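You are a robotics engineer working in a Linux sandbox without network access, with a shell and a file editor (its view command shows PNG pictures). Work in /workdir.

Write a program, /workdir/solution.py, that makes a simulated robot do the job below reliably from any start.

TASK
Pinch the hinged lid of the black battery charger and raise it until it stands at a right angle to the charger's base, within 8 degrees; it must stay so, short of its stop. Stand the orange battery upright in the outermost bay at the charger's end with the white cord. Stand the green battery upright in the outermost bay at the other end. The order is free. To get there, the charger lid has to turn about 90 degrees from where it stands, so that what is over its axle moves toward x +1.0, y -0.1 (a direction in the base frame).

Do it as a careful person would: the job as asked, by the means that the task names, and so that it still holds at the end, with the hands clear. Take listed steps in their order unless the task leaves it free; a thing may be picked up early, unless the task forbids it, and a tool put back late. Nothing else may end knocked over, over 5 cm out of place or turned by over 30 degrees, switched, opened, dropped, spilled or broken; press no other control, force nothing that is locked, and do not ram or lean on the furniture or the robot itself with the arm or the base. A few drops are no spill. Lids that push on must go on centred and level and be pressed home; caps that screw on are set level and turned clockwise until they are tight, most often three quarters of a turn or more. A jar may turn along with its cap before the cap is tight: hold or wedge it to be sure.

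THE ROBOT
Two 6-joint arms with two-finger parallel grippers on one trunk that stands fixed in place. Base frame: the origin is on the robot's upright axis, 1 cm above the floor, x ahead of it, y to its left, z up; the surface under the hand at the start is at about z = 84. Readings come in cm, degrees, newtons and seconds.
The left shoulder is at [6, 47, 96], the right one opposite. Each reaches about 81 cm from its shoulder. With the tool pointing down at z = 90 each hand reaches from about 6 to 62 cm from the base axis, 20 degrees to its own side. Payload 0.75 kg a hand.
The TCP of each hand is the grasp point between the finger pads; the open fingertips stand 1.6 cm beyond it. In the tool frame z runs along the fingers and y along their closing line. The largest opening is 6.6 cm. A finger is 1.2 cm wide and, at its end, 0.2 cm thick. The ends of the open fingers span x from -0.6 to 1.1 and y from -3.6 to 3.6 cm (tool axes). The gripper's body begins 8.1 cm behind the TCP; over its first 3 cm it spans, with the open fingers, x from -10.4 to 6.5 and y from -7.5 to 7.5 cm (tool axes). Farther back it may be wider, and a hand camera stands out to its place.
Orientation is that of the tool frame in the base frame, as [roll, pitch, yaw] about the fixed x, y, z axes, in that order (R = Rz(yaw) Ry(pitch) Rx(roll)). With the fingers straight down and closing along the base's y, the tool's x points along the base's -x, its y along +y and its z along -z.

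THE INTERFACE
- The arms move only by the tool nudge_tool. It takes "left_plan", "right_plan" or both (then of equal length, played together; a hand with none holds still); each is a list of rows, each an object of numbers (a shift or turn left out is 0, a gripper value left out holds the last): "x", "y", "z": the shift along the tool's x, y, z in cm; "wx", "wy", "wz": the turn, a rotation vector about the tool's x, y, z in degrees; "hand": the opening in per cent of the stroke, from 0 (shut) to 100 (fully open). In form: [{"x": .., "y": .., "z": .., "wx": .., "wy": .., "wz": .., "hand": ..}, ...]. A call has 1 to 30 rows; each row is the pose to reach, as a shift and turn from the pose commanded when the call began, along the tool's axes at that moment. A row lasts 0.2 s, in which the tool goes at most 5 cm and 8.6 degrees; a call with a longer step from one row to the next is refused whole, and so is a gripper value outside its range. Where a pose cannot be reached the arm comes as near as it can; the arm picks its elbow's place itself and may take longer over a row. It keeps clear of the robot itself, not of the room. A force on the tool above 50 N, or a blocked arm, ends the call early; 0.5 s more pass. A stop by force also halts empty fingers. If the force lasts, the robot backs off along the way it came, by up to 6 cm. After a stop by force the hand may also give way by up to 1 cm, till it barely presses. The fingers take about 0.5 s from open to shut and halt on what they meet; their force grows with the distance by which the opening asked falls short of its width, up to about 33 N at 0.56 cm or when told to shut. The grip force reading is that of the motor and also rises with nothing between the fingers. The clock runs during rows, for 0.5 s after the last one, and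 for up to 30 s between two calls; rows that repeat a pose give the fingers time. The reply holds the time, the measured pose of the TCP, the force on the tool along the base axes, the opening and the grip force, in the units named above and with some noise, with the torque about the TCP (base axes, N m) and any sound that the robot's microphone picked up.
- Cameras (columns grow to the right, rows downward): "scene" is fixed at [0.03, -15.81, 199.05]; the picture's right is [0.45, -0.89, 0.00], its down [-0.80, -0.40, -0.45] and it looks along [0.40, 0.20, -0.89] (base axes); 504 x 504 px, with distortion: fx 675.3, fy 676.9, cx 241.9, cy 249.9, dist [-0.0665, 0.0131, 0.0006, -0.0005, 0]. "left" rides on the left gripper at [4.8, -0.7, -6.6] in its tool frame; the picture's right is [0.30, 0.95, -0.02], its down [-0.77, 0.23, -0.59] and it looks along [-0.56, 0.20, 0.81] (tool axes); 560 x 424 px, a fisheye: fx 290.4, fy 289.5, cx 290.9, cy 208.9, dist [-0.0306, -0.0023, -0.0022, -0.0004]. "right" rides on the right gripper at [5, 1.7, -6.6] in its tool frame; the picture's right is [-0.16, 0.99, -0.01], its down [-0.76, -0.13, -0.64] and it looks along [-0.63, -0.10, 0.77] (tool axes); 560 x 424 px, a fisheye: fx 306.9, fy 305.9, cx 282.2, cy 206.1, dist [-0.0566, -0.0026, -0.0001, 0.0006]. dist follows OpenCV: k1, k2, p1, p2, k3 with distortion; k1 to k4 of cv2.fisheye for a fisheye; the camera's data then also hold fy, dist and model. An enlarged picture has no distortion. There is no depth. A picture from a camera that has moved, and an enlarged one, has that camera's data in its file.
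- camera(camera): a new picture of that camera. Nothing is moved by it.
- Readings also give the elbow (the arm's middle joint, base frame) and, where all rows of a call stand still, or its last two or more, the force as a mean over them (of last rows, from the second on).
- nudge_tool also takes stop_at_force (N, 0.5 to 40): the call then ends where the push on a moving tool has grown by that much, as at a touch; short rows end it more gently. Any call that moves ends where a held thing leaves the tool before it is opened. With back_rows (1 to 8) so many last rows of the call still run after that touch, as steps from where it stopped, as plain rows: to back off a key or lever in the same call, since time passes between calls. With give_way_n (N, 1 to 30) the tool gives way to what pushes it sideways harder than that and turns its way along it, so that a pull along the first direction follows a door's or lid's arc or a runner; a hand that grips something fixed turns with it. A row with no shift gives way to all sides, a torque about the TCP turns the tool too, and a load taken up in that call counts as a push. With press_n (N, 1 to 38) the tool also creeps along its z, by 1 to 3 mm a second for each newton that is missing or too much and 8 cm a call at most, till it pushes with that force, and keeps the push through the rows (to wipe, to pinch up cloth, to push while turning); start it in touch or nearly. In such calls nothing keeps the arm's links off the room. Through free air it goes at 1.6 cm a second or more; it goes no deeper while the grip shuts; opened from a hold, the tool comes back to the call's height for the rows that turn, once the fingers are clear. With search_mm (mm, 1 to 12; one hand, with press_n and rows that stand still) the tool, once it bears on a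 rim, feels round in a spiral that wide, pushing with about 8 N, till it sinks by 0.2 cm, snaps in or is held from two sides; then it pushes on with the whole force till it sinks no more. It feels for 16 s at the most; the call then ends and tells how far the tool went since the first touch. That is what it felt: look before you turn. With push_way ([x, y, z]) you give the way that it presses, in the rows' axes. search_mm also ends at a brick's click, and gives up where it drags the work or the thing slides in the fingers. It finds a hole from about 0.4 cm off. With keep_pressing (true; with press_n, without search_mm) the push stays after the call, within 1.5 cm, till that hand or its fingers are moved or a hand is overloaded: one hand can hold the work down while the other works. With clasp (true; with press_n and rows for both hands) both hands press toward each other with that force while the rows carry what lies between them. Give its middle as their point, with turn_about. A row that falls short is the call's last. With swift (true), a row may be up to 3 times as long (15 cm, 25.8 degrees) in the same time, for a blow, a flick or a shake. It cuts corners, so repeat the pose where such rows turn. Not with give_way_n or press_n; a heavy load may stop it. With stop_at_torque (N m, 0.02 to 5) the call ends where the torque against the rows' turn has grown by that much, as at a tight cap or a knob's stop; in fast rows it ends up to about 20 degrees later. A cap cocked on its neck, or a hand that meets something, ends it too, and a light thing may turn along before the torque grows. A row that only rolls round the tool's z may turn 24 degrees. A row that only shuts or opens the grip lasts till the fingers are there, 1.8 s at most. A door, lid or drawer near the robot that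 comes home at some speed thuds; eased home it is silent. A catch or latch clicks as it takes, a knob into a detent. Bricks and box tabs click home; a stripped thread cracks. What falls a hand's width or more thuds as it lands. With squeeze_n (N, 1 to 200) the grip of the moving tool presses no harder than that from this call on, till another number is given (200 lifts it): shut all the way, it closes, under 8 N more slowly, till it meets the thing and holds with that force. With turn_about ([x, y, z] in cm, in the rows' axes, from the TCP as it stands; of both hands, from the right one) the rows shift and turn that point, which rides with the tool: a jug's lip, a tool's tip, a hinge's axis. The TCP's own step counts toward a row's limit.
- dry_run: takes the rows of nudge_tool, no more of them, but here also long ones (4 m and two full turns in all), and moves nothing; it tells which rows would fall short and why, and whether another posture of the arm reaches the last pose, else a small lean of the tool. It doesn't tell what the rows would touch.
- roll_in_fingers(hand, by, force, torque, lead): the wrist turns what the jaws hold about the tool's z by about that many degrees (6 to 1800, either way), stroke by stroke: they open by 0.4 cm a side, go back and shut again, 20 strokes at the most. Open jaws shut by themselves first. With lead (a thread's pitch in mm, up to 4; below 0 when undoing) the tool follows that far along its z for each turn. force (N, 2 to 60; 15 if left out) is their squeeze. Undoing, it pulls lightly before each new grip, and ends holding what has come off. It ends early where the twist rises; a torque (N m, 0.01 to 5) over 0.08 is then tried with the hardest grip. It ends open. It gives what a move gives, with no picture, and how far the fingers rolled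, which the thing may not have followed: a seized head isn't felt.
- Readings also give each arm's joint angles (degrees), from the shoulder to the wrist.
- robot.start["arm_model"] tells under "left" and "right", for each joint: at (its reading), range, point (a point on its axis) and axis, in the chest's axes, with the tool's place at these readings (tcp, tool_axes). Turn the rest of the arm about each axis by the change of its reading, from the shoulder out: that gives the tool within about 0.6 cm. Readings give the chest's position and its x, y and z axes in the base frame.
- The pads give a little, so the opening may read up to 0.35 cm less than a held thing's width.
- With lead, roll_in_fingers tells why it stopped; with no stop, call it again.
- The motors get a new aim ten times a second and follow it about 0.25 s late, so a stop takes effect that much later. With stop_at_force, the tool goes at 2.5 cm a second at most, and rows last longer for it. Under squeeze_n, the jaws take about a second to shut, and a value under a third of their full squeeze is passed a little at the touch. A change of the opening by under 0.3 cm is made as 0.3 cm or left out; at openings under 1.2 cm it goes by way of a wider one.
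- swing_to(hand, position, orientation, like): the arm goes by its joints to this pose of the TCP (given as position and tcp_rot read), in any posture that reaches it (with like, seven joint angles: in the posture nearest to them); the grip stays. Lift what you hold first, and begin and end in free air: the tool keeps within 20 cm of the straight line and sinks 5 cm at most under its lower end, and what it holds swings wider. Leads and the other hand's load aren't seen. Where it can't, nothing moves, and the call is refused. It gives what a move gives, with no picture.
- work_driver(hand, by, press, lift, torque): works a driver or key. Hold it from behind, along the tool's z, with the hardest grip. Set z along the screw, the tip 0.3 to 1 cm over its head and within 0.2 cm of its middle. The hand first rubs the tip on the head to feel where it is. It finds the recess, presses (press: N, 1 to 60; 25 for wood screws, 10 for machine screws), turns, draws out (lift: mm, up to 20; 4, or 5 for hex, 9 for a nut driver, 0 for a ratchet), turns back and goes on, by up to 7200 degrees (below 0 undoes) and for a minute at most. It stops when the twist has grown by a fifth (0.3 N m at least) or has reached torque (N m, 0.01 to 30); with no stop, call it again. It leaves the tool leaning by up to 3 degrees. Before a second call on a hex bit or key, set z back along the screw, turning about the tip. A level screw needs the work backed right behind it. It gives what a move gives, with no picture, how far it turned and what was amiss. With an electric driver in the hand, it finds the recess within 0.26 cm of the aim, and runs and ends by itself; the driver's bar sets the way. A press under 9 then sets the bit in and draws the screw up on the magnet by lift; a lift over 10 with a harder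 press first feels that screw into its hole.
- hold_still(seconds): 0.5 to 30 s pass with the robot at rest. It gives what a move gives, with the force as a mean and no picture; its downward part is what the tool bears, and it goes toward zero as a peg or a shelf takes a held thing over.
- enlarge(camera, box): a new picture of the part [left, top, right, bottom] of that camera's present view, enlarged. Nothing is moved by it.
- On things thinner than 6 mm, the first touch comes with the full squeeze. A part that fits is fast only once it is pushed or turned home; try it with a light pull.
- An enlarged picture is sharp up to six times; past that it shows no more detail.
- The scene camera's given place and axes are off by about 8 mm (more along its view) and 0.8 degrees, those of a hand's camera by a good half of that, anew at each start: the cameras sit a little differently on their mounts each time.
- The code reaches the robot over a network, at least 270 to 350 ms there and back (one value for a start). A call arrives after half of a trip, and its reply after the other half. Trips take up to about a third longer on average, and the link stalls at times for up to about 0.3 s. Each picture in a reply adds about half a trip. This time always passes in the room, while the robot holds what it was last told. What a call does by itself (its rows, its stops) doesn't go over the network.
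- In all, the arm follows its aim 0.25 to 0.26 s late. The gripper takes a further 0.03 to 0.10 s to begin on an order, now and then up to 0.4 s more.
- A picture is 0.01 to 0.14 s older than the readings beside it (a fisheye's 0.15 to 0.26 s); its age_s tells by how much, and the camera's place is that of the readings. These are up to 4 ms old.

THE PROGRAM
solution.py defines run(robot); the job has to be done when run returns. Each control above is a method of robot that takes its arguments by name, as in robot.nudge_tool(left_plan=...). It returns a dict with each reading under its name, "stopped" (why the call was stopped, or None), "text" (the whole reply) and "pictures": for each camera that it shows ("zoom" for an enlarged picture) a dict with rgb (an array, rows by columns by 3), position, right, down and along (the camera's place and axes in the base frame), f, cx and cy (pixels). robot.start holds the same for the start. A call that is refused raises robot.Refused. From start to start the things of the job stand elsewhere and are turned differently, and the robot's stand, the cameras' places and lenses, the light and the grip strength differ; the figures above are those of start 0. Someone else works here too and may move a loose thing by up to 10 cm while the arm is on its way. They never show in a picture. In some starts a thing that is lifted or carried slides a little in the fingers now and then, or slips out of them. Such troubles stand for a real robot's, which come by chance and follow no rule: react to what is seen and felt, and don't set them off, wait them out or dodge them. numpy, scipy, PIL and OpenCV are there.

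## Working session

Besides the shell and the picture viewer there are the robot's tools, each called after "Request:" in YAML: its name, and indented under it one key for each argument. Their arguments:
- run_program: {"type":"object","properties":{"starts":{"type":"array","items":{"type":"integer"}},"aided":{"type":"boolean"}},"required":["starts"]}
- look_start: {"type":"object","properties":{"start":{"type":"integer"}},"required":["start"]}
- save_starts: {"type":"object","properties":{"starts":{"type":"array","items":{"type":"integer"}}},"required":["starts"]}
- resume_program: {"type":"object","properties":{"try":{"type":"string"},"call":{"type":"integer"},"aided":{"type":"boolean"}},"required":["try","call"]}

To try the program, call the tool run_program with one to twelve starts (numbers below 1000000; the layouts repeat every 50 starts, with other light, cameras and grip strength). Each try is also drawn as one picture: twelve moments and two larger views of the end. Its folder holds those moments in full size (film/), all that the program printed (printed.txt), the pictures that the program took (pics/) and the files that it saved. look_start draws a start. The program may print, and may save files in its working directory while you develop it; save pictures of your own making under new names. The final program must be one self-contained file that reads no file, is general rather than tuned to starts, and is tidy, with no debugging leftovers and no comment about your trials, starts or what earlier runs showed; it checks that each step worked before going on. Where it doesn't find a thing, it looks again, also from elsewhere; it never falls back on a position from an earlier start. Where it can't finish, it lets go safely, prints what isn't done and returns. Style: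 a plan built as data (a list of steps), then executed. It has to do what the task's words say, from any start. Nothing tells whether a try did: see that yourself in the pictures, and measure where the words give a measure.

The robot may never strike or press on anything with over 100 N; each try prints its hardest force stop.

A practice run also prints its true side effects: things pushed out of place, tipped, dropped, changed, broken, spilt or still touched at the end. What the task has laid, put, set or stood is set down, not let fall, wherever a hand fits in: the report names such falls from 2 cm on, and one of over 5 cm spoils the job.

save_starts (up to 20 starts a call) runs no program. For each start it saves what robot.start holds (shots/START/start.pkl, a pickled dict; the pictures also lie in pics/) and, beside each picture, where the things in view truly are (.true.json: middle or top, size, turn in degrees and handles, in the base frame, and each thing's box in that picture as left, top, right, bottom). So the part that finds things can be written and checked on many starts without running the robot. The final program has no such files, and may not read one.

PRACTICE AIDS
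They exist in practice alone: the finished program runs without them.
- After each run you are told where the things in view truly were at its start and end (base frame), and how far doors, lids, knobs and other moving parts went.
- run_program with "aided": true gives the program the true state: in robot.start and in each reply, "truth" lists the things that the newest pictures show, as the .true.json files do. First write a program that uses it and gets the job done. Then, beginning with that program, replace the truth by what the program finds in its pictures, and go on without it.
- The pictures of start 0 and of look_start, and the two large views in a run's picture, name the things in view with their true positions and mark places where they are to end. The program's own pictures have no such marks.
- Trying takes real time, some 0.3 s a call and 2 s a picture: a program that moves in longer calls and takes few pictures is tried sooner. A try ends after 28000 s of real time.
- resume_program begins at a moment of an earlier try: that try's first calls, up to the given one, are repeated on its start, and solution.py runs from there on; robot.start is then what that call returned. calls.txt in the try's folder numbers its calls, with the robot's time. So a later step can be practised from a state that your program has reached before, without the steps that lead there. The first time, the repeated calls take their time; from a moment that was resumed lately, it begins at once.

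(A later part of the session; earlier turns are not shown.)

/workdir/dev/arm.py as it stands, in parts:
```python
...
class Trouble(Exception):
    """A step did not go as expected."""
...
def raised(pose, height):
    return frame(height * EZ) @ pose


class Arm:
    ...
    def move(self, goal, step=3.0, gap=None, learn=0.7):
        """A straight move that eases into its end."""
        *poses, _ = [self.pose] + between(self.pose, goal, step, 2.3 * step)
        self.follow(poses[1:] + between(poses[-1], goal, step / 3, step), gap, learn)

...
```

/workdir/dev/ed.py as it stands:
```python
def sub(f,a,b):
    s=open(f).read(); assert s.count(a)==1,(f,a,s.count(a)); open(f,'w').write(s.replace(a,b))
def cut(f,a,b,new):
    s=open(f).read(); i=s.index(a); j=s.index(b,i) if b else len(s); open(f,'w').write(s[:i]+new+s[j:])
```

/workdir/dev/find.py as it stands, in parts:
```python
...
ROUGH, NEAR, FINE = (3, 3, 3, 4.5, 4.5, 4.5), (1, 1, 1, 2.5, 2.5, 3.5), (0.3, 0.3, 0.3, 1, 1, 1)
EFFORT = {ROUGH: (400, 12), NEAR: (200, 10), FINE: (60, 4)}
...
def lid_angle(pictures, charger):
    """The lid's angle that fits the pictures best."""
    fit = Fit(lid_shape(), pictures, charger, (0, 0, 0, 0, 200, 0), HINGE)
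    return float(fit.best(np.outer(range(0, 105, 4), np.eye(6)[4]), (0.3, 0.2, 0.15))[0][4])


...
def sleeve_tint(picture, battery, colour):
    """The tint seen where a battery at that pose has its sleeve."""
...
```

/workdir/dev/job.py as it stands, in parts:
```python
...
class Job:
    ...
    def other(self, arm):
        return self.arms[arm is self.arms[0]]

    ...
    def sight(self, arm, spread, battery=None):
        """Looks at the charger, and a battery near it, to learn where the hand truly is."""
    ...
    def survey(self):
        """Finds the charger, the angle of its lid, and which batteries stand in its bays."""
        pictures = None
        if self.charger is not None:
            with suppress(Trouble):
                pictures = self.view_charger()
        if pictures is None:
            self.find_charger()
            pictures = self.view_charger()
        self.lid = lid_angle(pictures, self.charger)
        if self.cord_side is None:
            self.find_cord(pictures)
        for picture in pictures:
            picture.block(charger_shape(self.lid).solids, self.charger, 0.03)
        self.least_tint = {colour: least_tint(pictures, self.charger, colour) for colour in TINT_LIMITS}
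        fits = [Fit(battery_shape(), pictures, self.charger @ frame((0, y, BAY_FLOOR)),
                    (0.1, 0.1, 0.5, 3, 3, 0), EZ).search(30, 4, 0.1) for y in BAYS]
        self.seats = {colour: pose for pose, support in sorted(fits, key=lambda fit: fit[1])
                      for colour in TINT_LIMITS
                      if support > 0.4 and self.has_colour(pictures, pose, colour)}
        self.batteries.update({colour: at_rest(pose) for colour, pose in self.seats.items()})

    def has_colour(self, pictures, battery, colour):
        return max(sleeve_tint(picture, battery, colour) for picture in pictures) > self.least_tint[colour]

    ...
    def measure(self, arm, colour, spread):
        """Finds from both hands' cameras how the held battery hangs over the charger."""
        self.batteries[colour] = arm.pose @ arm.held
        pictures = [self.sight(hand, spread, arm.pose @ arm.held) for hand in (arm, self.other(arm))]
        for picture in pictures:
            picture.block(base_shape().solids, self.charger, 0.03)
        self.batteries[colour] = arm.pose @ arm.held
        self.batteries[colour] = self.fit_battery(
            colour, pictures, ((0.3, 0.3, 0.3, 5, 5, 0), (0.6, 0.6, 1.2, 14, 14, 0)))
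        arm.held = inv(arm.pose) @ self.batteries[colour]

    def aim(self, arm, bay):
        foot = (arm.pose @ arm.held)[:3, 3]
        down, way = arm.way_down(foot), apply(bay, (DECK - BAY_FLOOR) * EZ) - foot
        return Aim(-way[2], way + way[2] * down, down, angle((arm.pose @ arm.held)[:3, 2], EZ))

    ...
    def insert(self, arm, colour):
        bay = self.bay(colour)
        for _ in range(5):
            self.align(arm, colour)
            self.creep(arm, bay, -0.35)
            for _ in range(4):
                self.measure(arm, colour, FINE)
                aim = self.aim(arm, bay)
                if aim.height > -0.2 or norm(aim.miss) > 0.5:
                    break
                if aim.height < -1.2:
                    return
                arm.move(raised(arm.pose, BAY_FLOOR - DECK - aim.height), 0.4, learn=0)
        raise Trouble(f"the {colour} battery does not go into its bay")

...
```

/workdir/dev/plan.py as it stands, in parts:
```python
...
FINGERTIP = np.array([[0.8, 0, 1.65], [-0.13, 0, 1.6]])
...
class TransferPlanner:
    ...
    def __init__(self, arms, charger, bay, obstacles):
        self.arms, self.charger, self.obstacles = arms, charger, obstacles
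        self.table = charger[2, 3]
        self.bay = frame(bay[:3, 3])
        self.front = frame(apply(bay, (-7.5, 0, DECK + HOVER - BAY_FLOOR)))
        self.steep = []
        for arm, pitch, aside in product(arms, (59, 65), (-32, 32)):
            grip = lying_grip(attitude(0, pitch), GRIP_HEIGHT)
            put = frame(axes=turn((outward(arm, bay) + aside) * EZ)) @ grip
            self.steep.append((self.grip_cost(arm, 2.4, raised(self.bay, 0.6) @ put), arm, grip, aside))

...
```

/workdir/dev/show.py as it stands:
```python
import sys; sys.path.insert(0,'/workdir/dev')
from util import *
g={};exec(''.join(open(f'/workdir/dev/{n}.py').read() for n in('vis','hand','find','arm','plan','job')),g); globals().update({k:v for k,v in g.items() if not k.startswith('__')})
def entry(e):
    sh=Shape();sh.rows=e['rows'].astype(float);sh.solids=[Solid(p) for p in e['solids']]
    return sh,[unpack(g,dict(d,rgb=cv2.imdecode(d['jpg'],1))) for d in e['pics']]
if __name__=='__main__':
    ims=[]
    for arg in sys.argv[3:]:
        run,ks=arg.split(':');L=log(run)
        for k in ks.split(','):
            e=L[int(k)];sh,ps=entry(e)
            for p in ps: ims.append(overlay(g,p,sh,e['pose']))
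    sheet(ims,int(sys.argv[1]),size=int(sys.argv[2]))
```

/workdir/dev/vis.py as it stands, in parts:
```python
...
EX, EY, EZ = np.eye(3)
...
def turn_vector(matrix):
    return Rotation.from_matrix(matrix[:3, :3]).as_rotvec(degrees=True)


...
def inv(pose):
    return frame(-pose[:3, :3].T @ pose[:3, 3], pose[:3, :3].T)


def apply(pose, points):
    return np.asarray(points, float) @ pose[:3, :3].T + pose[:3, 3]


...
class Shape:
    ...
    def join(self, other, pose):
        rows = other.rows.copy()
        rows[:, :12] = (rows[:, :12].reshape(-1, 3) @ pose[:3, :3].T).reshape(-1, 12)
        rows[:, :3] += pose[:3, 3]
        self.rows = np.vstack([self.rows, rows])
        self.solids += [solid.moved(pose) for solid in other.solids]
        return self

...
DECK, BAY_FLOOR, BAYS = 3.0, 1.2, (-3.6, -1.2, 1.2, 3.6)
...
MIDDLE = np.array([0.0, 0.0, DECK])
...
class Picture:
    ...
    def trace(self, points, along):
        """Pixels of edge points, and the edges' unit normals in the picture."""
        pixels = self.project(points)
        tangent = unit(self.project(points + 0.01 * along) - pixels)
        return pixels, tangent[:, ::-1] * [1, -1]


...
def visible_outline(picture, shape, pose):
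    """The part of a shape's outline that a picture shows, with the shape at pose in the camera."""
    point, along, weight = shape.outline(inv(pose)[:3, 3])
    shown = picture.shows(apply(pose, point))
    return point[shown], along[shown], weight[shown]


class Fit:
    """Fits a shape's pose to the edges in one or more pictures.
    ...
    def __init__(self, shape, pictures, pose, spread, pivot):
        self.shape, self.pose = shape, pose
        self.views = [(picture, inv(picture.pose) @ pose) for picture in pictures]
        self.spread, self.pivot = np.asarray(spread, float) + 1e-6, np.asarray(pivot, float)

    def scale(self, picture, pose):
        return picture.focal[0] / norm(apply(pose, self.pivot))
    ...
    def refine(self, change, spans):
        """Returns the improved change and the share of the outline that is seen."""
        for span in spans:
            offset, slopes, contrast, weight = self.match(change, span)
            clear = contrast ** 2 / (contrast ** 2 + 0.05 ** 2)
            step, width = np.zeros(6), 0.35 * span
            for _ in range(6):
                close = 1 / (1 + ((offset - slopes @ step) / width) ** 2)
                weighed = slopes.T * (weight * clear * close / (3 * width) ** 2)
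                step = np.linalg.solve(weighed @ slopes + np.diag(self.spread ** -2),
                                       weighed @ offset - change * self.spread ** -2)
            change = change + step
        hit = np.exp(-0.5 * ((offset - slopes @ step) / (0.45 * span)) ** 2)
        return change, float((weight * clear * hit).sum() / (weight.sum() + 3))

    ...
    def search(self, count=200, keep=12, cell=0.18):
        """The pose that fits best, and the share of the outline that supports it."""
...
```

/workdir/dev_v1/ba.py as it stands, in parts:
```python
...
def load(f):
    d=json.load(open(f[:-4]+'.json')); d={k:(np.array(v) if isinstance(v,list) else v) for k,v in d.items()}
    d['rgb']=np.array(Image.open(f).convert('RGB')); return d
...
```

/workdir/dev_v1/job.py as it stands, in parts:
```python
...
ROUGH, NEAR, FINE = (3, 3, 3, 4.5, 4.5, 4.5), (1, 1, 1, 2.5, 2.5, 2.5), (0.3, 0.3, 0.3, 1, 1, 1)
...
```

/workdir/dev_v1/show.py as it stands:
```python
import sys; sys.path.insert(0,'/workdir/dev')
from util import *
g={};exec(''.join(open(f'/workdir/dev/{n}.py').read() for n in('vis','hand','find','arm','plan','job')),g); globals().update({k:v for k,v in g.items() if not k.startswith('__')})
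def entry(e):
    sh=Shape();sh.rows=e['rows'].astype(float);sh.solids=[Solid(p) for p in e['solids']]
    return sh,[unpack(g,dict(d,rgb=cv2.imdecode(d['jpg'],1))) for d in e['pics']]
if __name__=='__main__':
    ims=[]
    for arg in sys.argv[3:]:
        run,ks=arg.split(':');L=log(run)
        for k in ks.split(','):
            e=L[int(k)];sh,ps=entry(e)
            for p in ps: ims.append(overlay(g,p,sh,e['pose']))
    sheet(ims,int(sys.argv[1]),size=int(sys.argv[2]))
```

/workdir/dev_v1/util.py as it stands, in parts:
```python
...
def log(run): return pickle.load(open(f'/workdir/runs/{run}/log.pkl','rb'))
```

```bash
cd /workdir && for r in runs/013_start*; do echo $r; grep 'cord \|cand\|SURVEY\|PLAN' $r/trace.txt | cut -c1-190; grep 'survey \[' $r/trace.txt | awk '{printf "%s ", $NF}'; echo; done | head -130
```

```text
runs/013_start14
  cord 1.0 0.032
  cord -1.0 0.218
SURVEY t 12.1 [41.87  4.24 85.  ] yaw -2.8 lid -0.1 cord -1 [0.49 0.18]
  cand 0.74 orange [ -3.48 -24.99  -0.05] [0. 0. 1.] tint 0.89
  cand 0.55 orange [ -4.76 -24.81   0.84] [ 0.97 -0.24  0.  ] tint 0.88
  cand 0.83 green [-2.93  8.81 -0.1 ] [0. 0. 1.] tint 0.65
  cand 0.62 green [-3.76  9.36  0.94] [ 0.84 -0.55  0.  ] tint 0.67
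SURVEY t 93.4 [41.87  4.24 85.  ] yaw -2.8 lid 90.2 cord -1 [0.5  0.18]
  cand 0.73 orange [ -4.34 -24.2   -0.09] [0. 0. 1.] tint 0.89
  cand 0.55 orange [ -5.8  -24.03   0.8 ] [ 0.98 -0.21  0.  ] tint 0.88
PLAN right cost 1.41 1.44 True [ 0.42  0.27 -0.87] [-7.5 -3.6  4.2] [-0.  0.  1.]
SURVEY t 222.4 [41.87  4.24 85.  ] yaw -2.8 lid 89.9 orange[-0.02 -3.6   1.16] [-0.02 -0.01  1.  ] cord -1 [0.5  0.18]
  cand 0.83 green [-2.85  9.28 -0.07] [0. 0. 1.] tint 0.66
  cand 0.63 green [-3.73  9.87  0.87] [ 0.83 -0.55  0.  ] tint 0.67
PLAN left cost 1.35 1.44 True [ 0.23 -0.45 -0.87] [-7.5  3.6  4.2] [-0. -0.  1.]
SURVEY t 393.3 [41.87  4.24 85.  ] yaw -2.8 lid 89.8 orange[-0.01 -3.62  1.15] [-0.02 -0.01  1.  ] green[-0.01  3.61  1.18] [0. 0. 1.] cord -1 [0.5  0.18]
0.18 0.27 0.28 0.26 0.20 0.19 0.16 0.20 0.65 0.17 0.21 0.21 0.67 0.20 0.19 0.69 
runs/013_start15
  cord 1.0 0.031
  cord -1.0 0.228
SURVEY t 11.8 [41.62  2.7  85.  ] yaw -0.1 lid -0.1 cord -1 [0.52 0.18]
  cand 0.84 orange [-6.79 -3.74 -0.02] [0. 0. 1.] tint 1.01
  cand 0.60 orange [-7.4  -4.46  0.97] [0.7  0.71 0.  ] tint 0.99
  cand 0.82 green [-9.26 23.9  -0.14] [0. 0. 1.] tint 0.67
SURVEY t 93.0 [41.62  2.7  85.  ] yaw -0.1 lid 90.5 cord -1 [0.55 0.18]
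  cand 0.82 orange [-6.92 -4.06 -0.1 ] [0. 0. 1.] tint 1.02
  cand 0.60 orange [-7.6  -4.9   0.95] [0.69 0.72 0.  ] tint 0.99
PLAN left cost 1.55 1.44 True [ 0.39 -0.47 -0.79] [-7.5 -3.6  4.2] [-0.  0.  1.]
SURVEY t 207.7 [41.62  2.7  85.  ] yaw -0.1 lid 90.7 orange[ 0.05 -3.62  1.13] [ 0.   -0.01  1.  ] cord -1 [0.51 0.18]
  cand 0.81 green [-9.14 23.83 -0.14] [0. 0. 1.] tint 0.68
PLAN left cost 1.21 1.44 True [ 0.44 -0.24 -0.87] [-7.5  3.6  4.2] [0. 0. 1.]
SURVEY t 320.0 [41.62  2.7  85.  ] yaw -0.1 lid 90.8 orange[ 0.05 -3.62  1.12] [ 0.   -0.01  1.  ] green[0.02 3.67 1.16] [-0.01  0.01  1.  ] cord -1 [0.51 0.18]
0.22 0.26 0.23 0.26 0.20 0.18 0.18 0.21 0.63 0.22 0.20 0.21 0.63 0.19 0.20 0.72 
runs/013_start17
  cord 1.0 0.015
  cord -1.0 0.223
SURVEY t 12.4 [48.74 -4.25 85.  ] yaw -4.1 lid -0.0 cord -1 [0.42 0.22]
  cand 0.84 orange [ -5.8  -13.38  -0.04] [0. 0. 1.] tint 0.96
  cand 0.63 orange [ -7.23 -13.82   0.77] [0.97 0.25 0.  ] tint 0.95
  cand 0.79 green [-13.23  17.93  -0.08] [0. 0. 1.] tint 0.66
SURVEY t 102.6 [48.74 -4.25 85.  ] yaw -4.1 lid 90.2 cord -1 [0.42 0.21]
  cand 0.84 orange [ -6.18 -13.22  -0.06] [0. 0. 1.] tint 0.96
  cand 0.62 orange [ -7.63 -13.66   0.79] [0.97 0.25 0.  ] tint 0.95
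PLAN right cost 1.39 1.44 True [ 0.33  0.38 -0.87] [-7.5 -3.6  4.2] [ 0. -0.  1.]
SURVEY t 229.2 [48.74 -4.25 85.  ] yaw -4.1 lid 90.2 orange[-0.01 -3.63  1.08] [-0.02  0.01  1.  ] cord -1 [0.42 0.21]
  cand 0.78 green [-12.86  18.53  -0.13] [0. 0. 1.] tint 0.67
PLAN left cost 1.40 1.44 True [ 0.29 -0.41 -0.87] [-7.5  3.6  4.2] [-0.  0.  1.]
SURVEY t 335.9 [48.74 -4.25 85.  ] yaw -4.1 lid 90.1 green[-0.    3.69  1.12] [0.01 0.   1.  ] orange[-0.01 -3.64  1.19] [-0.02  0.02  1.  ] cord -1 [0.42 0.21]
0.20 0.29 0.28 0.30 0.22 0.21 0.22 0.16 0.63 0.22 0.20 0.21 0.67 0.21 0.19 0.66 
runs/013_start20
  cord 1.0 0.029
  cord -1.0 0.216
SURVEY t 12.2 [45.    5.32 85.  ] yaw -2.7 lid 0.0 cord -1 [0.42 0.18]
  cand 0.81 orange [ -4.76 -21.17  -0.14] [0. 0. 1.] tint 1.03
  cand 0.73 green [-15.28  15.59  -0.12] [0. 0. 1.] tint 0.35
SURVEY t 101.0 [45.    5.32 85.  ] yaw -2.7 lid 90.8 cord -1 [0.42 0.18]
  cand 0.82 orange [ -4.48 -20.56  -0.11] [0. 0. 1.] tint 1.03
PLAN right cost 1.45 1.44 True [ 0.36  0.34 -0.87] [-7.5 -3.6  4.2] [ 0. -0.  1.]
SURVEY t 173.1 [45.    5.32 85.  ] yaw -2.7 lid 91.1 cord -1 [0.42 0.18]
  cand 0.82 orange [ -4.16 -20.72  -0.09] [0. 0. 1.] tint 1.03
PLAN right cost 1.45 1.44 True [ 0.36  0.34 -0.87] [-7.5 -3.6  4.2] [-0.  0.  1.]
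SURVEY t 275.2 [48.9   4.81 85.  ] yaw 6.2 lid 91.4 cord -1 [0.42 0.18]
  cand 0.82 orange [-11.35 -19.93  -0.09] [0. 0. 1.] tint 0.97
PLAN right cost 1.46 1.44 True [ 0.37  0.34 -0.87] [-7.5 -3.6  4.2] [ 0. -0.  1.]
SURVEY t 348.9 [48.9   4.81 85.  ] yaw 6.2 lid 91.6 cord -1 [0.42 0.18]
  cand 0.68 orange [-11.74 -19.44  -0.15] [0. 0. 1.] tint 0.97
  cand 0.81 orange [-11.58 -20.04  -0.15] [0. 0. 1.] tint 0.98
PLAN right cost 1.46 1.44 True [ 0.37  0.34 -0.87] [-7.5 -3.6  4.2] [0. 0. 1.]
SURVEY t 452.2 [48.9   4.81 85.  ] yaw 6.2 lid 91.6 orange[-0.07 -3.63  1.15] [-0.   -0.01  1.  ] cord -1 [0.42 0.18]
  cand 0.72 green [-15.98  19.37  -0.02] [0. 0. 1.] tint 0.70
PLAN left cost 1.25 1.44 True [ 0.3  -0.4  -0.87] [-7.5  3.6  4.2] [0. 0. 1.]
SURVEY t 607.1 [48.9   4.81 85.  ] yaw 6.2 lid 91.6 green[-0.06  3.63  1.12] [-0.01  0.01  1.  ] orange[-0.07 -3.63  1.1 ] [-0.   -0.01  1.  ] cord -1 [0.42 0.18]
0.30 0.16 0.28 0.26 0.23 0.17 0.21 0.23 0.21 0.19 0.20 0.25 0.26 0.16 0.21 0.21 0.24 0.22 0.21 0.22 0.68 0.18 0.21 0.22 0.70 0.19 0.20 0.68 
runs/013_start23
  cord 1.0 0.021
  cord -1.0 0.207
SURVEY t 12.4 [52.29 -4.22 85.  ] yaw -5.2 lid 0.2 cord -1 [0.48 0.18]
  cand 0.82 orange [ -4.64 -11.79  -0.08] [0. 0. 1.] tint 0.76
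  cand 0.60 orange [ -5.87 -12.44   0.8 ] [0.93 0.37 0.  ] tint 0.76
  cand 0.82 green [-9.69 13.71 -0.07] [0. 0. 1.] tint 0.64
SURVEY t 96.1 [52.29 -4.22 85.  ] yaw -5.2 lid 90.4 cord -1 [0.45 0.18]
  cand 0.81 orange [ -5.2  -11.9   -0.12] [0. 0. 1.] tint 0.77
  cand 0.60 orange [ -6.44 -12.54   0.72] [0.93 0.37 0.  ] tint 0.77
PLAN right cost 1.44 1.44 True [ 0.39  0.31 -0.87] [-7.5 -3.6  4.2] [-0.  0.  1.]
SURVEY t 217.5 [52.29 -4.22 85.  ] yaw -5.2 lid 90.4 orange[-0.04 -3.62  1.13] [0.01 0.   1.  ] cord -1 [0.45 0.18]
  cand 0.82 green [-9.72 13.68 -0.06] [0. 0. 1.] tint 0.65
PLAN left cost 1.52 1.44 True [ 0.55 -0.27 -0.79] [-7.5  3.6  4.2] [-0.  0.  1.]
SURVEY t 334.0 [52.29 -4.22 85.  ] yaw -5.2 lid 90.5 orange[-0.04 -3.63  1.16] [0.01 0.01 1.  ] green[-0.02  3.65  1.2 ] [ 0. -0.  1.] cord -1 [0.45 0.18]
0.27 0.32 0.25 0.31 0.23 0.20 0.24 0.24 0.69 0.24 0.24 0.23 0.67 0.25 0.26 0.72 
runs/013_start3
  cord 1.0 0.052
  cord -1.0 0.214
SURVEY t 11.8 [42.75  7.28 85.  ] yaw 1.9 lid 0.0 cord -1 [0.54 0.18]
  cand 0.82 orange [-12.22  -1.04  -0.13] [0. 0. 1.] tint 0.77
  cand 0.60 orange [-12.8   -2.     0.87] [0.49 0.87 0.  ] tint 0.76
  cand 0.75 green [-14.79  20.43  -0.05] [0. 0. 1.] tint 0.38
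SURVEY t 101.3 [42.75  7.28 85.  ] yaw 1.9 lid 90.9 cord -1 [0.53 0.18]
  cand 0.84 orange [-12.22  -1.39  -0.14] [0. 0. 1.] tint 0.77
  cand 0.62 orange [-12.85  -2.38   0.87] [0.5  0.87 0.  ] tint 0.77
PLAN left cost 1.34 1.44 True [ 0.25 -0.43 -0.87] [-7.5 -3.6  4.2] [-0. -0.  1.]
SURVEY t 228.5 [42.75  7.28 85.  ] yaw 1.9 lid 91.0 orange[-0.04 -3.56  1.11] [-0.    0.01  1.  ] cord -1 [0.52 0.18]
  cand 0.73 green [-15.05  20.11  -0.05] [0. 0. 1.] tint 0.38
PLAN left cost 1.16 1.44 True [ 0.24 -0.44 -0.87] [-7.5  3.6  4.2] [0. 0. 1.]
SURVEY t 357.0 [42.75  7.28 85.  ] yaw 1.9 lid 90.9 orange[-0.05 -3.56  1.1 ] [0. 0. 1.] green[0.02 3.59 1.17] [-0.01  0.    1.  ] cord -1 [0.53 0.18]
0.20 0.30 0.32 0.31 0.17 0.21 0.27 0.26 0.65 0.23 0.24 0.25 0.66 0.24 0.25 0.68 
```

```bash
cd /workdir/dev && python3 - <<'E'
from ed import *
sub('vis.py','''        self.spread, self.pivot = np.asarray(spread, float) + 1e-6, np.asarray(pivot, float)
''','''        self.spread, self.pivot = np.asarray(spread, float) + 1e-6, np.asarray(pivot, float)
        self.expected = sum(visible_outline(picture, shape, view)[2].sum() for picture, view in self.views)
''')
sub('vis.py',"(weight * clear * hit).sum() / (weight.sum() + 3))","(weight * clear * hit).sum() / (max(weight.sum(), 0.7 * self.expected) + 3))")
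E
cat > /tmp/st.py <<'E'
import sys; sys.path.insert(0,'/workdir/dev')
from show import *
import glob,re,os
for run in sys.argv[1:]:
    L=log(run);T=open(f'/workdir/runs/{run}/trace.txt').read().split('\n')
    for i,l in enumerate(T):
        if l.startswith('PICKED'):
            k=int(re.search(r'#(\d+)',T[i+1]).group(1));e=L[k];sh,ps=entry(e)
            out=[]
            for sp in (NEAR,ROUGH):
                f=Fit(sh,ps,e['guess'],sp,MIDDLE);pose,sup=f.search(*EFFORT[sp]);d=inv(e['guess'])@pose
                vis=visible_outline(ps[0],sh,inv(ps[0].pose)@pose)[2].sum()
                out.append('%s %s %.2f vis %d/%d'%(apply(d,MIDDLE)-MIDDLE,turn_vector(d).round(0),sup,vis,f.expected))
            print(run,k,' | '.join(out),flush=True)
E
cd /workdir; (python3 /tmp/st.py 013_start20 013_start14 013_start3 > /tmp/a.txt &  python3 /tmp/st.py 013_start15 013_start17 013_start23 > /tmp/b.txt; wait); cat /tmp/a.txt /tmp/b.txt
```

```text
013_start20 44 [0.6  0.33 0.63] [ 1. -1.  0.] 0.63 vis 108/160 | [0.76 0.54 0.35] [ 1. -5.  1.] 0.51 vis 111/160
013_start20 63 [0.81 0.15 0.67] [ 2. -2.  2.] 0.65 vis 111/167 | [ 1.77  0.33 -0.35] [ 0. -3.  1.] 0.52 vis 128/167
013_start20 96 [ 0.52 -0.58  0.57] [ 1. -1. -0.] 0.56 vis 127/169 | [ 0.52 -0.53  0.75] [ 1. -5.  1.] 0.61 vis 100/169
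013_start20 121 [ 0.28 -0.62  0.44] [ 1. -0. -0.] 0.60 vis 124/157 | [ 0.68 -0.46 -3.96] [ 1.  7. -0.] 0.40 vis 298/157
013_start20 168 [-0.88  0.75  0.29] [ 0. -1.  2.] 0.72 vis 228/209 | [-0.88  0.75  0.31] [ 0. -1.  2.] 0.72 vis 230/209
013_start14 44 [-0.55  0.25  0.36] [ 1. -1.  2.] 0.62 vis 155/160 | [-0.54  0.27  0.41] [ 2. -3.  3.] 0.67 vis 149/160
013_start14 86 [ 0.05  0.23 -0.11] [ 1. -3.  0.] 0.68 vis 162/159 | [ 0.04  0.23 -0.1 ] [ 1. -3.  0.] 0.68 vis 162/159
013_start3 44 [0.01 0.16 0.11] [-0. -0.  0.] 0.53 vis 232/230 | [0.01 0.16 0.11] [-0. -0.  0.] 0.53 vis 232/230
013_start3 82 [0.13 0.5  0.04] [-1. -3. -1.] 0.70 vis 77/82 | [0.05 0.55 0.13] [-1. -3. -1.] 0.73 vis 78/82
013_start15 44 [-0.01  0.    0.06] [ 0. -1. -0.] 0.75 vis 365/367 | [-0.01  0.    0.06] [ 0. -1. -0.] 0.75 vis 365/367
013_start15 82 [0.32 0.09 0.01] [ 0. -1. -0.] 0.73 vis 208/213 | [0.31 0.1  0.06] [ 0. -1. -0.] 0.73 vis 208/213
013_start17 44 [-0.39 -0.25 -0.42] [-0. -2. -2.] 0.68 vis 213/174 | [-0.39 -0.25 -0.41] [-0. -2. -2.] 0.68 vis 213/174
013_start17 82 [ 0.13  0.36 -0.18] [-0. -2. -0.] 0.84 vis 77/74 | [ 0.12  0.36 -0.16] [-0. -2. -0.] 0.84 vis 77/74
013_start23 44 [0.16 0.02 0.12] [ 0. -2.  1.] 0.75 vis 161/169 | [0.15 0.01 0.14] [ 0. -2.  1.] 0.76 vis 161/169
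013_start23 86 [-0.34  0.01 -0.08] [0. 0. 1.] 0.66 vis 247/235 | [-0.34  0.01 -0.08] [ 0. -0.  1.] 0.66 vis 247/235
```

```bash
cat > /tmp/mt.py <<'E'
import sys; sys.path.insert(0,'/workdir/dev')
from show import *
import glob,re,os
for run in sys.argv[1:]:
    L=log(run);T=open(f'/workdir/runs/{run}/trace.txt').read().split('\n');out=[]
    for i,l in enumerate(T):
        if l.startswith(' MEASURE'):
            c=l.split()[3]
            k=int(re.search(r'#(\d+)',T[i-1]).group(1))
            if L[k]['sup']<L[k-1]['sup']+0.05: k-=1
            e=L[k];sh,ps=entry(e)
            s=[Fit(sh,[p],e['pose'],(0,)*6,EZ).refine(np.zeros(6),(0.12,))[1] for p in ps]
            out.append('%d%s t%.1f/%.1f s%.2f/%.2f'%(k,c[0],*[sleeve_tint(p,e['pose'],c) for p in ps],*s))
    print(run,'; '.join(out))
E
cd /workdir; python3 /tmp/mt.py 013_start20 013_start14 013_start3 013_start15 013_start17 013_start23; grep -A40 'PICKED left' runs/013_start14/trace.txt | grep -v 'fit#' | cut -c1-200;
```

```text
013_start20 65o t1.0/0.2 s0.86/0.26; 123o t1.0/1.0 s0.86/0.51; 127o t1.0/1.0 s0.85/0.45; 131o t1.0/1.0 s0.85/0.73; 135o t1.0/1.0 s0.82/0.64; 139o t1.0/1.0 s0.84/0.67; 144o t1.0/1.0 s0.77/0.61; 170g t0.6/0.7 s0.82/0.49; 174g t0.7/0.8 s0.84/0.75; 178g t0.8/0.7 s0.83/0.74; 182g t0.8/0.7 s0.82/0.75; 186g t0.8/0.8 s0.83/0.70; 190g t0.7/0.0 s0.84/0.00
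013_start14 46o t0.9/0.9 s0.84/0.45; 50o t0.9/0.9 s0.82/0.64; 54o t0.9/0.9 s0.82/0.70; 58o t0.9/0.9 s0.85/0.76; 62o t0.9/0.9 s0.84/0.69; 66o t0.9/0.8 s0.75/0.64; 88g t0.7/0.7 s0.85/0.29; 92g t0.8/0.8 s0.83/0.55; 96g t0.8/0.8 s0.80/0.65; 100g t0.8/0.8 s0.82/0.69; 104g t0.8/0.7 s0.83/0.68; 108g t0.8/0.8 s0.80/0.68; 112g t0.8/0.8 s0.77/0.72; 116g t0.7/0.8 s0.75/0.64
013_start3 47o t0.8/0.8 s0.64/0.63; 50o t0.8/0.8 s0.61/0.78; 54o t0.8/0.8 s0.65/0.81; 58o t0.8/0.8 s0.67/0.76; 62o t0.8/0.8 s0.65/0.71; 84g t0.6/0.6 s0.76/0.36; 88g t0.6/0.6 s0.79/0.77; 92g t0.6/0.5 s0.78/0.80; 96g t0.6/0.5 s0.79/0.80; 100g t0.6/0.6 s0.75/0.77; 104g t0.5/0.6 s0.70/0.61
013_start15 47o t1.0/1.0 s0.82/0.40; 50o t1.0/1.0 s0.83/0.72; 54o t1.0/1.0 s0.81/0.71; 58o t1.0/1.0 s0.76/0.62; 62o t1.0/1.0 s0.78/0.73; 85g t0.8/0.9 s0.86/0.54; 88g t0.8/0.8 s0.80/0.69; 92g t0.8/0.8 s0.85/0.69; 96g t0.9/0.9 s0.84/0.72; 100g t0.9/0.9 s0.80/0.73
013_start17 46o t1.0/0.8 s0.82/0.54; 50o t1.0/0.9 s0.77/0.67; 54o t1.0/0.7 s0.79/0.74; 58o t1.0/0.7 s0.73/0.72; 62o t1.0/0.8 s0.70/0.62; 84g t0.9/0.8 s0.77/0.45; 88g t0.9/0.8 s0.84/0.64; 92g t0.9/0.8 s0.84/0.73; 96g t0.9/0.9 s0.78/0.63; 100g t0.9/0.9 s0.74/0.48
013_start23 46o t0.8/0.7 s0.85/0.42; 50o t0.8/0.8 s0.84/0.57; 54o t0.8/0.7 s0.79/0.55; 58o t0.8/0.7 s0.80/0.62; 62o t0.8/0.8 s0.80/0.67; 66o t0.8/0.8 s0.78/0.72; 88g t0.7/0.7 s0.78/0.70; 92g t0.7/0.7 s0.79/0.75; 96g t0.7/0.7 s0.79/0.75; 100g t0.7/0.7 s0.77/0.66; 104g t0.7/0.8 s0.75/0.68
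PICKED left 1.24 [-38.  27.  95. -25.  32.  40.] [-1.92  0.51 -0.88]
  sight left [-1.68  0.37 -0.44] [0.9 3.1 2.4]
  sight right [-2.12 -0.19 -0.12] [-0.6 -2.   9.8]
 MEASURE t 259.0 green h 1.38 miss [76.49 -3.97] mm tilt 3.4 held [0.25 0.04 0.67] [-0.5  -0.   -0.86] 1.24
  sight left [-2.01  0.25 -0.63] [-0.2  1.4  3.1]
  sight right [-1.66 -0.42 -0.12] [ 0.2 -1.6 10.1]
 MEASURE t 268.8 green h 0.59 miss [21.25  0.48] mm tilt 2.2 held [0.24 0.04 0.7 ] [-0.5  -0.01 -0.87] 1.24
  creep 0.7 21 1.2,-0.1,10.5 -0.6,0.5,11.0 -0.8,0.4,11.1 -1.0,0.7,11.3 -1.1,0.7,9.9 -0.1,-0.2,8.2 -0.6,-0.6,7.2 -0.6,-0.6,7.2 -0.7,-0.5,7.3 -0.4,-0.2,7.3 -0.4,-0.2,7.3 -0.4,-0.2,7.3 0.2,0.2,7.1 0.8,0.
  sight left [-2.09  0.24 -0.66] [-0.6  0.6  3.3]
  sight right [-1.72 -0.51 -0.16] [-0.  -1.6 10.2]
 MEASURE t 301.9 green h 0.30 miss [ 0.28 -0.07] mm tilt 0.2 held [0.23 0.05 0.75] [-0.51  0.   -0.86] 1.24
  creep -0.35 13 0.2,0.1,2.5 -0.7,0.1,1.4 -0.9,0.3,1.4 -1.0,0.3,1.5 -1.0,0.3,1.5 -0.7,-0.2,0.5 -0.9,0.4,0.1 -1.1,0.6,0.1 -1.2,0.6,0.0 -1.2,0.6,0.0 -1.2,0.5,0.0 -1.1,0.7,0.1 -1.0,0.5,0.1
  sight left [-2.11  0.23 -0.66] [-0.7  0.7  3.3]
  sight right [-1.74 -0.51 -0.15] [-0.  -1.7 10.2]
 MEASURE t 320.9 green h -0.01 miss [-0.98  0.6 ] mm tilt 1.7 held [0.22 0.05 0.77] [-0.51 -0.   -0.86] 1.24
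  creep 0.7 8 -1.0,-0.1,8.8 -1.0,0.0,8.8 -1.0,0.0,8.8 -0.6,-0.6,7.8 -0.2,-0.2,7.8 -0.5,0.2,8.2 0.4,-0.2,6.7 0.4,-0.1,6.8
  sight left [-1.9   0.17 -0.67] [-0.3  0.5  4. ]
  sight right [-1.72 -0.48 -0.17] [ 0.5 -1.6 10.8]
 MEASURE t 336.8 green h 0.69 miss [-1.83  0.52] mm tilt 0.2 held [0.2  0.05 0.76] [-0.51  0.   -0.86] 1.24
  creep 0.7 2 -1.0,0.2,5.3 0.0,0.1,4.2
```

```bash
cd /workdir && sed -n '/fit#176/,/fit#196/p' runs/013_start20/trace.txt | cut -c1-220; python3 dev/show.py 3 420 013_start20:185,189,190
```

```text
   fit#176 fit_charger [0.02 0.   0.01] [-0.3  1.2 -0.3] sup 0.71
  sight left [ 0.14  1.03 -1.29] [-3.3  1.5  4.3]
   fit#177 fit_charger [ 0.01  0.02 -0.02] [0. 0. 0.] sup 0.73
  sight right [ 0.74  0.59 -0.23] [-0.8 -2.8  4. ]
   fit#178 fit_battery [ 0.05 -0.   -0.02] [-0.8  1.  -0. ] sup 0.78
   fit#179 fit_battery [ 0.05 -0.   -0.02] [-0.8  1.  -0. ] sup 0.78
 MEASURE t 545.9 green h 0.55 miss [0.2  0.88] mm tilt 0.8 held [0.37 0.05 0.17] [-0.46 -0.   -0.89] 1.26
  creep 0.7 11 0.2,0.9,5.5 0.1,0.9,5.8 0.1,1.0,5.8 0.1,1.0,5.8 -0.3,0.5,5.8 -0.5,0.3,5.6 -0.5,0.3,5.6 -0.5,0.3,5.6 -0.6,0.2,5.6 -0.6,0.2,5.6 -0.3,-0.2,5.0
   fit#180 fit_charger [-0.   -0.02  0.02] [-0.   0.3 -0.1] sup 0.72
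  sight left [ 0.12  1.05 -1.32] [-3.5  1.3  4.3]
   fit#181 fit_charger [ 0.   -0.01  0.01] [-0.  0.  0.] sup 0.74
  sight right [ 0.73  0.6  -0.24] [-0.8 -2.8  3.9]
   fit#182 fit_battery [-0.    0.01  0.  ] [-0.1  0.2 -0. ] sup 0.78
   fit#183 fit_battery [-0.    0.01  0.01] [-0.2  0.2 -0. ] sup 0.77
 MEASURE t 562.6 green h 0.48 miss [-0.07 -0.32] mm tilt 0.8 held [0.37 0.05 0.16] [-0.46  0.   -0.89] 1.26
  creep -0.35 18 0.2,-0.6,3.4 0.2,-0.6,3.4 0.2,-0.6,3.4 0.2,-0.6,3.4 0.2,-0.6,3.4 0.3,-0.6,3.4 0.2,-0.6,3.5 0.2,-0.5,3.5 0.2,-0.5,3.5 -0.0,0.0,4.2 0.0,0.2,3.6 0.0,0.3,2.6 -0.5,1.2,3.1 -0.5,1.2,3.1 -0.6,1.4,2.8 -0.3,0.5,0
   fit#184 fit_charger [ 0.05  0.01 -0.03] [-0.  -0.2  0.3] sup 0.73
  sight left [ 0.09  1.04 -1.28] [-3.3  1.5  4.5]
   fit#185 fit_charger [-0.03  0.01 -0.02] [-0.  -0.   0.1] sup 0.74
  sight right [ 0.74  0.59 -0.23] [-0.7 -2.8  4.1]
   fit#186 fit_battery [ 0.03 -0.02 -0.03] [-0.1  0.6  0. ] sup 0.79
   fit#187 fit_battery [ 0.04 -0.03 -0.03] [0.1 0.8 0. ] sup 0.80
 MEASURE t 587.9 green h -0.41 miss [ 0.66 -0.08] mm tilt 0.8 held [0.35 0.06 0.2 ] [-0.47  0.01 -0.88] 1.26
   fit#188 fit_charger [-0.02  0.08 -0.02] [0.  0.4 0.4] sup 0.76
  sight left [ 0.13  0.96 -1.27] [-3.3  1.2  5. ]
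   fit#189 fit_charger [-0.06  0.05  0.  ] [-0.   0.   0.4] sup 0.74
  sight right [ 0.74  0.57 -0.23] [-0.5 -2.8  4.4]
   fit#190 fit_battery [0.   0.   0.01] [-0.9 -0.4 -0. ] sup 0.81
   fit#191 fit_battery [-0.01  0.01  0.03] [-1.3 -1.  -0. ] sup 0.82
 MEASURE t 593.2 green h -1.81 miss [-1.46  1.84] mm tilt 1.5 held [0.35 0.06 0.19] [-0.45  0.01 -0.89] 1.26
   fit#192 fit_charger [-1.57 -0.95 -0.38] [ 0.3  0.  -1.8] sup 0.58
  sight left [ 1.06  1.69 -0.99] [-4.   0.9  3.3]
   fit#193 fit_charger [ 2.87 -1.64  1.44] [-0.2 -3.1 -2.8] sup 0.62
  sight right [-0.44  1.11 -0.7 ] [-3.7 -0.8  2.7]
   fit#194 survey [-0.07 -0.04 -0.1 ] [ 0.4 -0.2 -0. ] sup 0.70
   fit#195 survey [-0.04 -0.02 -0.11] [ 1.1 -2.3  0. ] sup 0.19
   fit#196 survey [ 0.01 -0.05 -0.3 ] [ 1.4  0.2 -0. ] sup 0.20
```

View /workdir/pics/a.png

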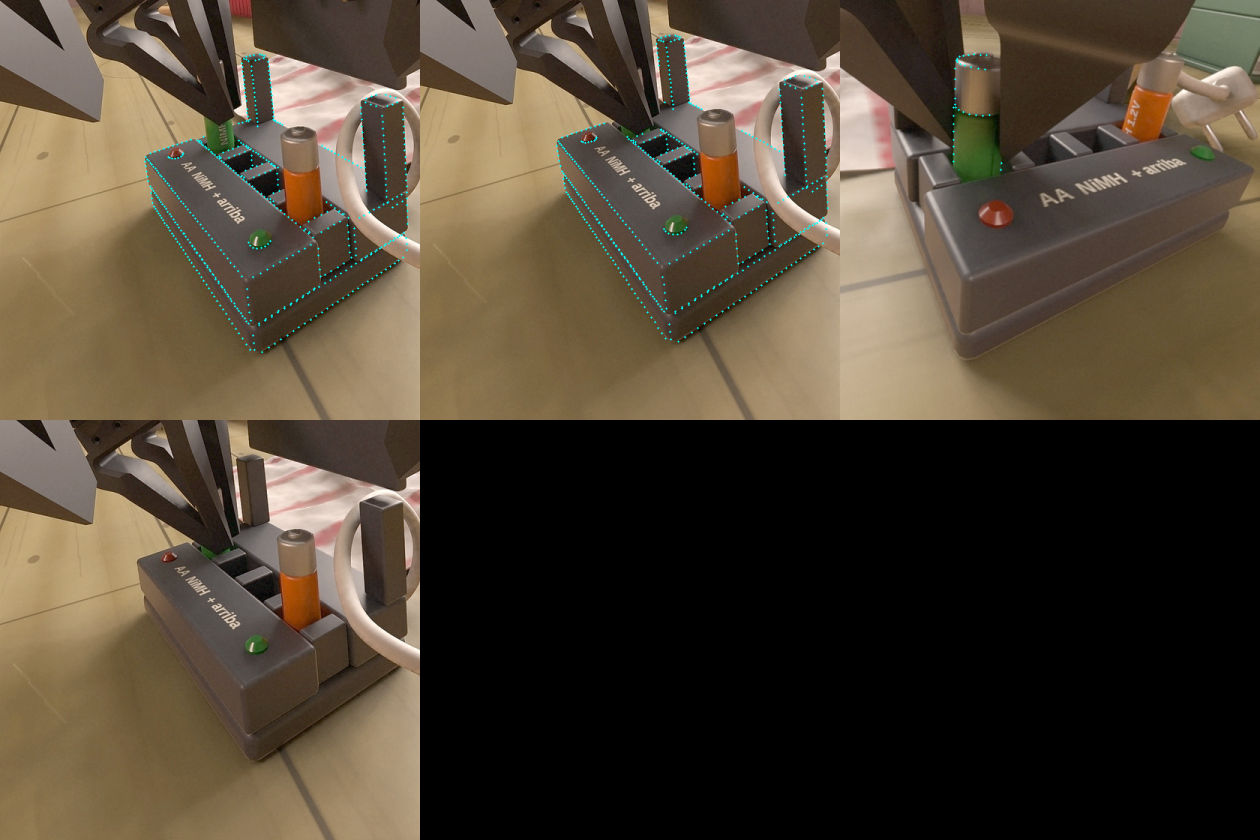

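```bash
cd /workdir/dev && python3 - <<'E'
from ed import *
sub('plan.py','(-7.5, 0, DECK','(-6.3, 0, DECK')
sub('job.py','''        pictures = [self.sight(hand, spread, arm.pose @ arm.held) for hand in (arm, self.other(arm))]
''','''        pictures = [self.sight(arm, min(spread, NEAR), arm.pose @ arm.held),
                    self.sight(self.other(arm), spread, arm.pose @ arm.held)]
''')
sub('job.py','''        arm.held = inv(arm.pose) @ self.batteries[colour]
''','''        arm.held = inv(arm.pose) @ self.batteries[colour]
        if spread > FINE and not self.has_colour(pictures[1:], self.batteries[colour], colour):
            raise Trouble(f"the two cameras disagree on the {colour} battery")
''')
sub('job.py','''                if aim.height < -1.2:
                    return
                arm.move(raised(arm.pose, BAY_FLOOR - DECK - aim.height), 0.4, learn=0)
''','''                depth = min(DECK - BAY_FLOOR, apply(inv(arm.held), FINGERTIP)[:, 2].min() - 0.1)
                if aim.height + depth < 0.6:
                    return
                arm.move(raised(arm.pose, -depth - aim.height), 0.4, learn=0)
''')
sub('job.py','''        self.lid = lid_angle(pictures, self.charger)
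        if self.cord_side''','''        for _ in range(3):
            expected, self.lid = self.lid, lid_angle(pictures, self.charger)
            if abs(self.lid - expected) < 2.5:
                break
            pictures = [self.sight(arm, NEAR) for arm in self.arms]
        if self.cord_side''')
sub('job.py','if support > 0.4 and self.has','if support > 0.43 and self.has')
E
cd /workdir; python3 - <<'E'
import json,glob
for s in range(40):
    fs=glob.glob(f'shots/{s}/**/*scene*.true.json',recursive=True)
    if not fs: print(s,'none');continue
    d=json.load(open(fs[0]))
    if s==0: print(json.dumps(d)[:1500])
    t=d if isinstance(d,list) else d.get('things')
    print(s,[ (x.get('turned_to'),x.get('joint'),x.get('size')) for x in t if 'lid' in x['name'] or 'recharg' in x['name']],end='; ') if s<40 and s%4==0 else None
E
```

```text
{"time_s": 0.0, "things": [{"name": "charger lid", "centre": [54.2, 0.9, 91.2], "handles": [[49.8, 1.3, 91.2]], "moves": "turns", "axis": [0.1, 1.0, 0.0], "pivot": [56.9, 0.6, 91.2], "now": -0.0, "shut_open": [0.0, 100.0], "box": [256, 226, 322, 276]}, {"name": "rechargeable battery", "centre": [46.3, 15.4, 86.6], "size": [1.4, 1.4, 5.0], "yaw": -33.0, "tilt": 0, "foot_top_z": [84.0, 89.1], "box": [194, 256, 202, 274]}, {"name": "first charger bay", "top": [53.5, 4.6, 85.2], "size": [1.6, 1.6], "yaw": -96.0}, {"name": "rechargeable battery", "centre": [50.1, -15.2, 86.6], "size": [1.4, 1.4, 5.0], "yaw": -171.0, "tilt": 0, "foot_top_z": [84.0, 89.1], "box": [351, 310, 363, 327]}, {"name": "fourth charger bay", "top": [52.8, -2.6, 85.2], "size": [1.6, 1.6], "yaw": -96.0}, {"name": "battery charger cord", "centre": [55.8, -4.0, 87.3], "corners": [[59.4, -2.6, 86.3], [57.0, 0.6, 85.2], [52.0, -6.7, 87.6], [55.0, -9.2, 87.2]], "top_z":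 89.7}, {"name": "battery charger", "centre": [53.2, 1.0, 87.5], "size": [11.0, 7.5, 6.8], "yaw": -96.0, "tilt": 0, "foot_top_z": [84.0, 90.9], "box": [248, 250, 322, 302]}, {"name": "battery charger plug", "centre": [58.1, -9.6, 86.2], "size": [3.6, 4.0, 4.3], "yaw": -96.0, "tilt": 2, "foot_top_z": [84.0, 88.4], "box": [332, 255, 359, 282]}, {"name": "torch switch", "centre": [59.6, -18.7, 88.9], "handles": [[59.6, -18.7, 89.0]], "moves": "slides", "axis": [-0.75, -0.66, 0.0], "now": 0.0, "shut_open": [0.0, 0.8], "box": [392, 274, 401, 283]}, {"name
0 [(None, None, None), (None, None, [1.4, 1.4, 5.0]), (None, None, [1.4, 1.4, 5.0])]; 4 [(None, None, None), (None, None, [1.4, 1.4, 5.0]), (None, None, [1.4, 1.4, 5.0])]; 8 [(None, None, None), (None, None, [1.4, 1.4, 5.0]), (None, None, [1.4, 1.4, 5.0])]; 12 [(None, None, None), (None, None, [1.4, 1.4, 5.0]), (None, None, [1.4, 1.4, 5.0])]; 16 [(None, None, None), (None, None, [1.4, 1.4, 5.0]), (None, None, [1.4, 1.4, 5.0])]; 20 [(None, None, None), (None, None, [1.4, 1.4, 5.0]), (None, None, [1.4, 1.4, 5.0])]; 24 [(None, None, None), (None, None, [1.4, 1.4, 5.0]), (None, None, [1.4, 1.4, 5.0])]; 28 [(None, None, None), (None, None, [1.4, 1.4, 5.0]), (None, None, [1.4, 1.4, 5.0])]; 32 [(None, None, None), (None, None, [1.4, 1.4, 5.0]), (None, None, [1.4, 1.4, 5.0])]; 36 [(None, None, None), (None, None, [1.4, 1.4, 5.0]), (None, None, [1.4, 1.4, 5.0])]; 
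```

```bash
cd /workdir; ls shots | tr '\n' ' '; python3 - <<'E'
import json,glob,collections,os
C=collections.Counter()
for s in os.listdir('shots'):
    for f in glob.glob(f'shots/{s}/**/*.true.json',recursive=True):
        for x in json.load(open(f))['things']:
            if x['name']=='charger lid': C['lid',abs(x['now'])]+=1
            if x['name'] in('rechargeable battery','battery charger'): C[x['name'],tuple(x['size']),x['tilt']]+=1
print(C)
E
```

```text
0 1 10 11 12 13 14 15 16 17 18 19 2 20 21 22 23 24 25 26 27 28 29 3 30 31 32 33 34 35 36 37 38 39 4 5 6 7 8 9 Counter({('rechargeable battery', (1.4, 1.4, 5.0), 0): 240, ('lid', 0.0): 120, ('battery charger', (11.0, 7.5, 6.8), 0): 120})
```

Request:
save_starts:
  starts: [51,152,1003,2554,10005,77706,123457,500008,999909,31410,271811,161812,4213,888814,65515,90016,777717,3018,600019,999920]

```text
shots/51: start.pkl, pics/000_scene.true.json, pics/000_right.true.json, pics/000_left.true.json
shots/152: start.pkl, pics/000_scene.true.json, pics/000_right.true.json, pics/000_left.true.json
shots/1003: start.pkl, pics/000_scene.true.json, pics/000_right.true.json, pics/000_left.true.json
shots/2554: start.pkl, pics/000_scene.true.json, pics/000_right.true.json, pics/000_left.true.json
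shots/10005: start.pkl, pics/000_scene.true.json, pics/000_right.true.json, pics/000_left.true.json
shots/77706: start.pkl, pics/000_scene.true.json, pics/000_right.true.json, pics/000_left.true.json
shots/123457: start.pkl, pics/000_scene.true.json, pics/000_right.true.json, pics/000_left.true.json
shots/500008: start.pkl, pics/000_scene.true.json, pics/000_right.true.json, pics/000_left.true.json
shots/999909: start.pkl, pics/000_scene.true.json, pics/000_right.true.json, pics/000_left.true.json
shots/31410: start.pkl, pics/000_scene.true.json, pics/000_right.true.json, pics/000_left.true.json
shots/271811: start.pkl, pics/000_scene.true.json, pics/000_right.true.json, pics/000_left.true.json
shots/161812: start.pkl, pics/000_scene.true.json, pics/000_right.true.json, pics/000_left.true.json
shots/4213: start.pkl, pics/000_scene.true.json, pics/000_right.true.json, pics/000_left.true.json
shots/888814: start.pkl, pics/000_scene.true.json, pics/000_right.true.json, pics/000_left.true.json
shots/65515: start.pkl, pics/000_scene.true.json, pics/000_right.true.json, pics/000_left.true.json
shots/90016: start.pkl, pics/000_scene.true.json, pics/000_right.true.json, pics/000_left.true.json
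shots/777717: start.pkl, pics/000_scene.true.json, pics/000_right.true.json, pics/000_left.true.json
shots/3018: start.pkl, pics/000_scene.true.json, pics/000_right.true.json, pics/000_left.true.json
shots/600019: start.pkl, pics/000_scene.true.json, pics/000_right.true.json, pics/000_left.true.json
shots/999920: start.pkl, pics/000_scene.true.json, pics/000_right.true.json, pics/000_left.true.json
```

```bash
cd /workdir; python3 - <<'E'
import json,glob,collections,os
import numpy as np
C=collections.Counter()
def things(s): return json.load(open(f'shots/{s}/pics/000_scene.true.json'))['things']
for s in sorted(map(int,os.listdir('shots'))):
    if s<50: continue
    for f in glob.glob(f'shots/{s}/**/*.true.json',recursive=True):
        for x in json.load(open(f))['things']:
            if x['name']=='charger lid': C['lid',abs(x['now'])]+=1
            if x['name'] in('rechargeable battery','battery charger'): C[x['name'],tuple(x['size']),x['tilt']]+=1
    g=lambda s:[(x['centre']) for x in things(s) if x['name'] in('rechargeable battery','battery charger')]
    if s%50<6: print(s,g(s),g(s%50))
print(C)
E
```

```text
51 [[35.3, 15.2, 87.3], [42.0, -14.4, 87.3], [47.2, 4.3, 88.2]] [[35.3, 15.2, 87.3], [42.0, -14.4, 87.3], [47.2, 4.3, 88.2]]
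152 [[34.4, 19.5, 87.0], [35.7, -11.9, 87.0], [48.2, 3.7, 87.9]] [[34.5, 19.5, 87.0], [35.7, -11.9, 87.0], [48.2, 3.7, 87.9]]
1003 [[27.9, 27.8, 86.9], [31.0, 6.3, 86.9], [43.0, 7.9, 87.8]] [[27.9, 27.8, 86.9], [31.0, 6.3, 86.9], [43.0, 7.9, 87.8]]
2554 [[32.8, 21.2, 86.6], [29.3, -14.8, 86.6], [45.1, 2.4, 87.5]] [[32.8, 21.2, 86.6], [29.3, -14.8, 86.6], [45.1, 2.4, 87.5]]
10005 [[49.9, 17.5, 88.1], [29.3, -7.2, 88.1], [49.1, 1.4, 89.0]] [[49.9, 17.5, 88.1], [29.3, -7.2, 88.1], [49.1, 1.4, 89.0]]
Counter({('rechargeable battery', (1.4, 1.4, 5.0), 0): 120, ('lid', 0.0): 60, ('battery charger', (11.0, 7.5, 6.8), 0): 60})
```

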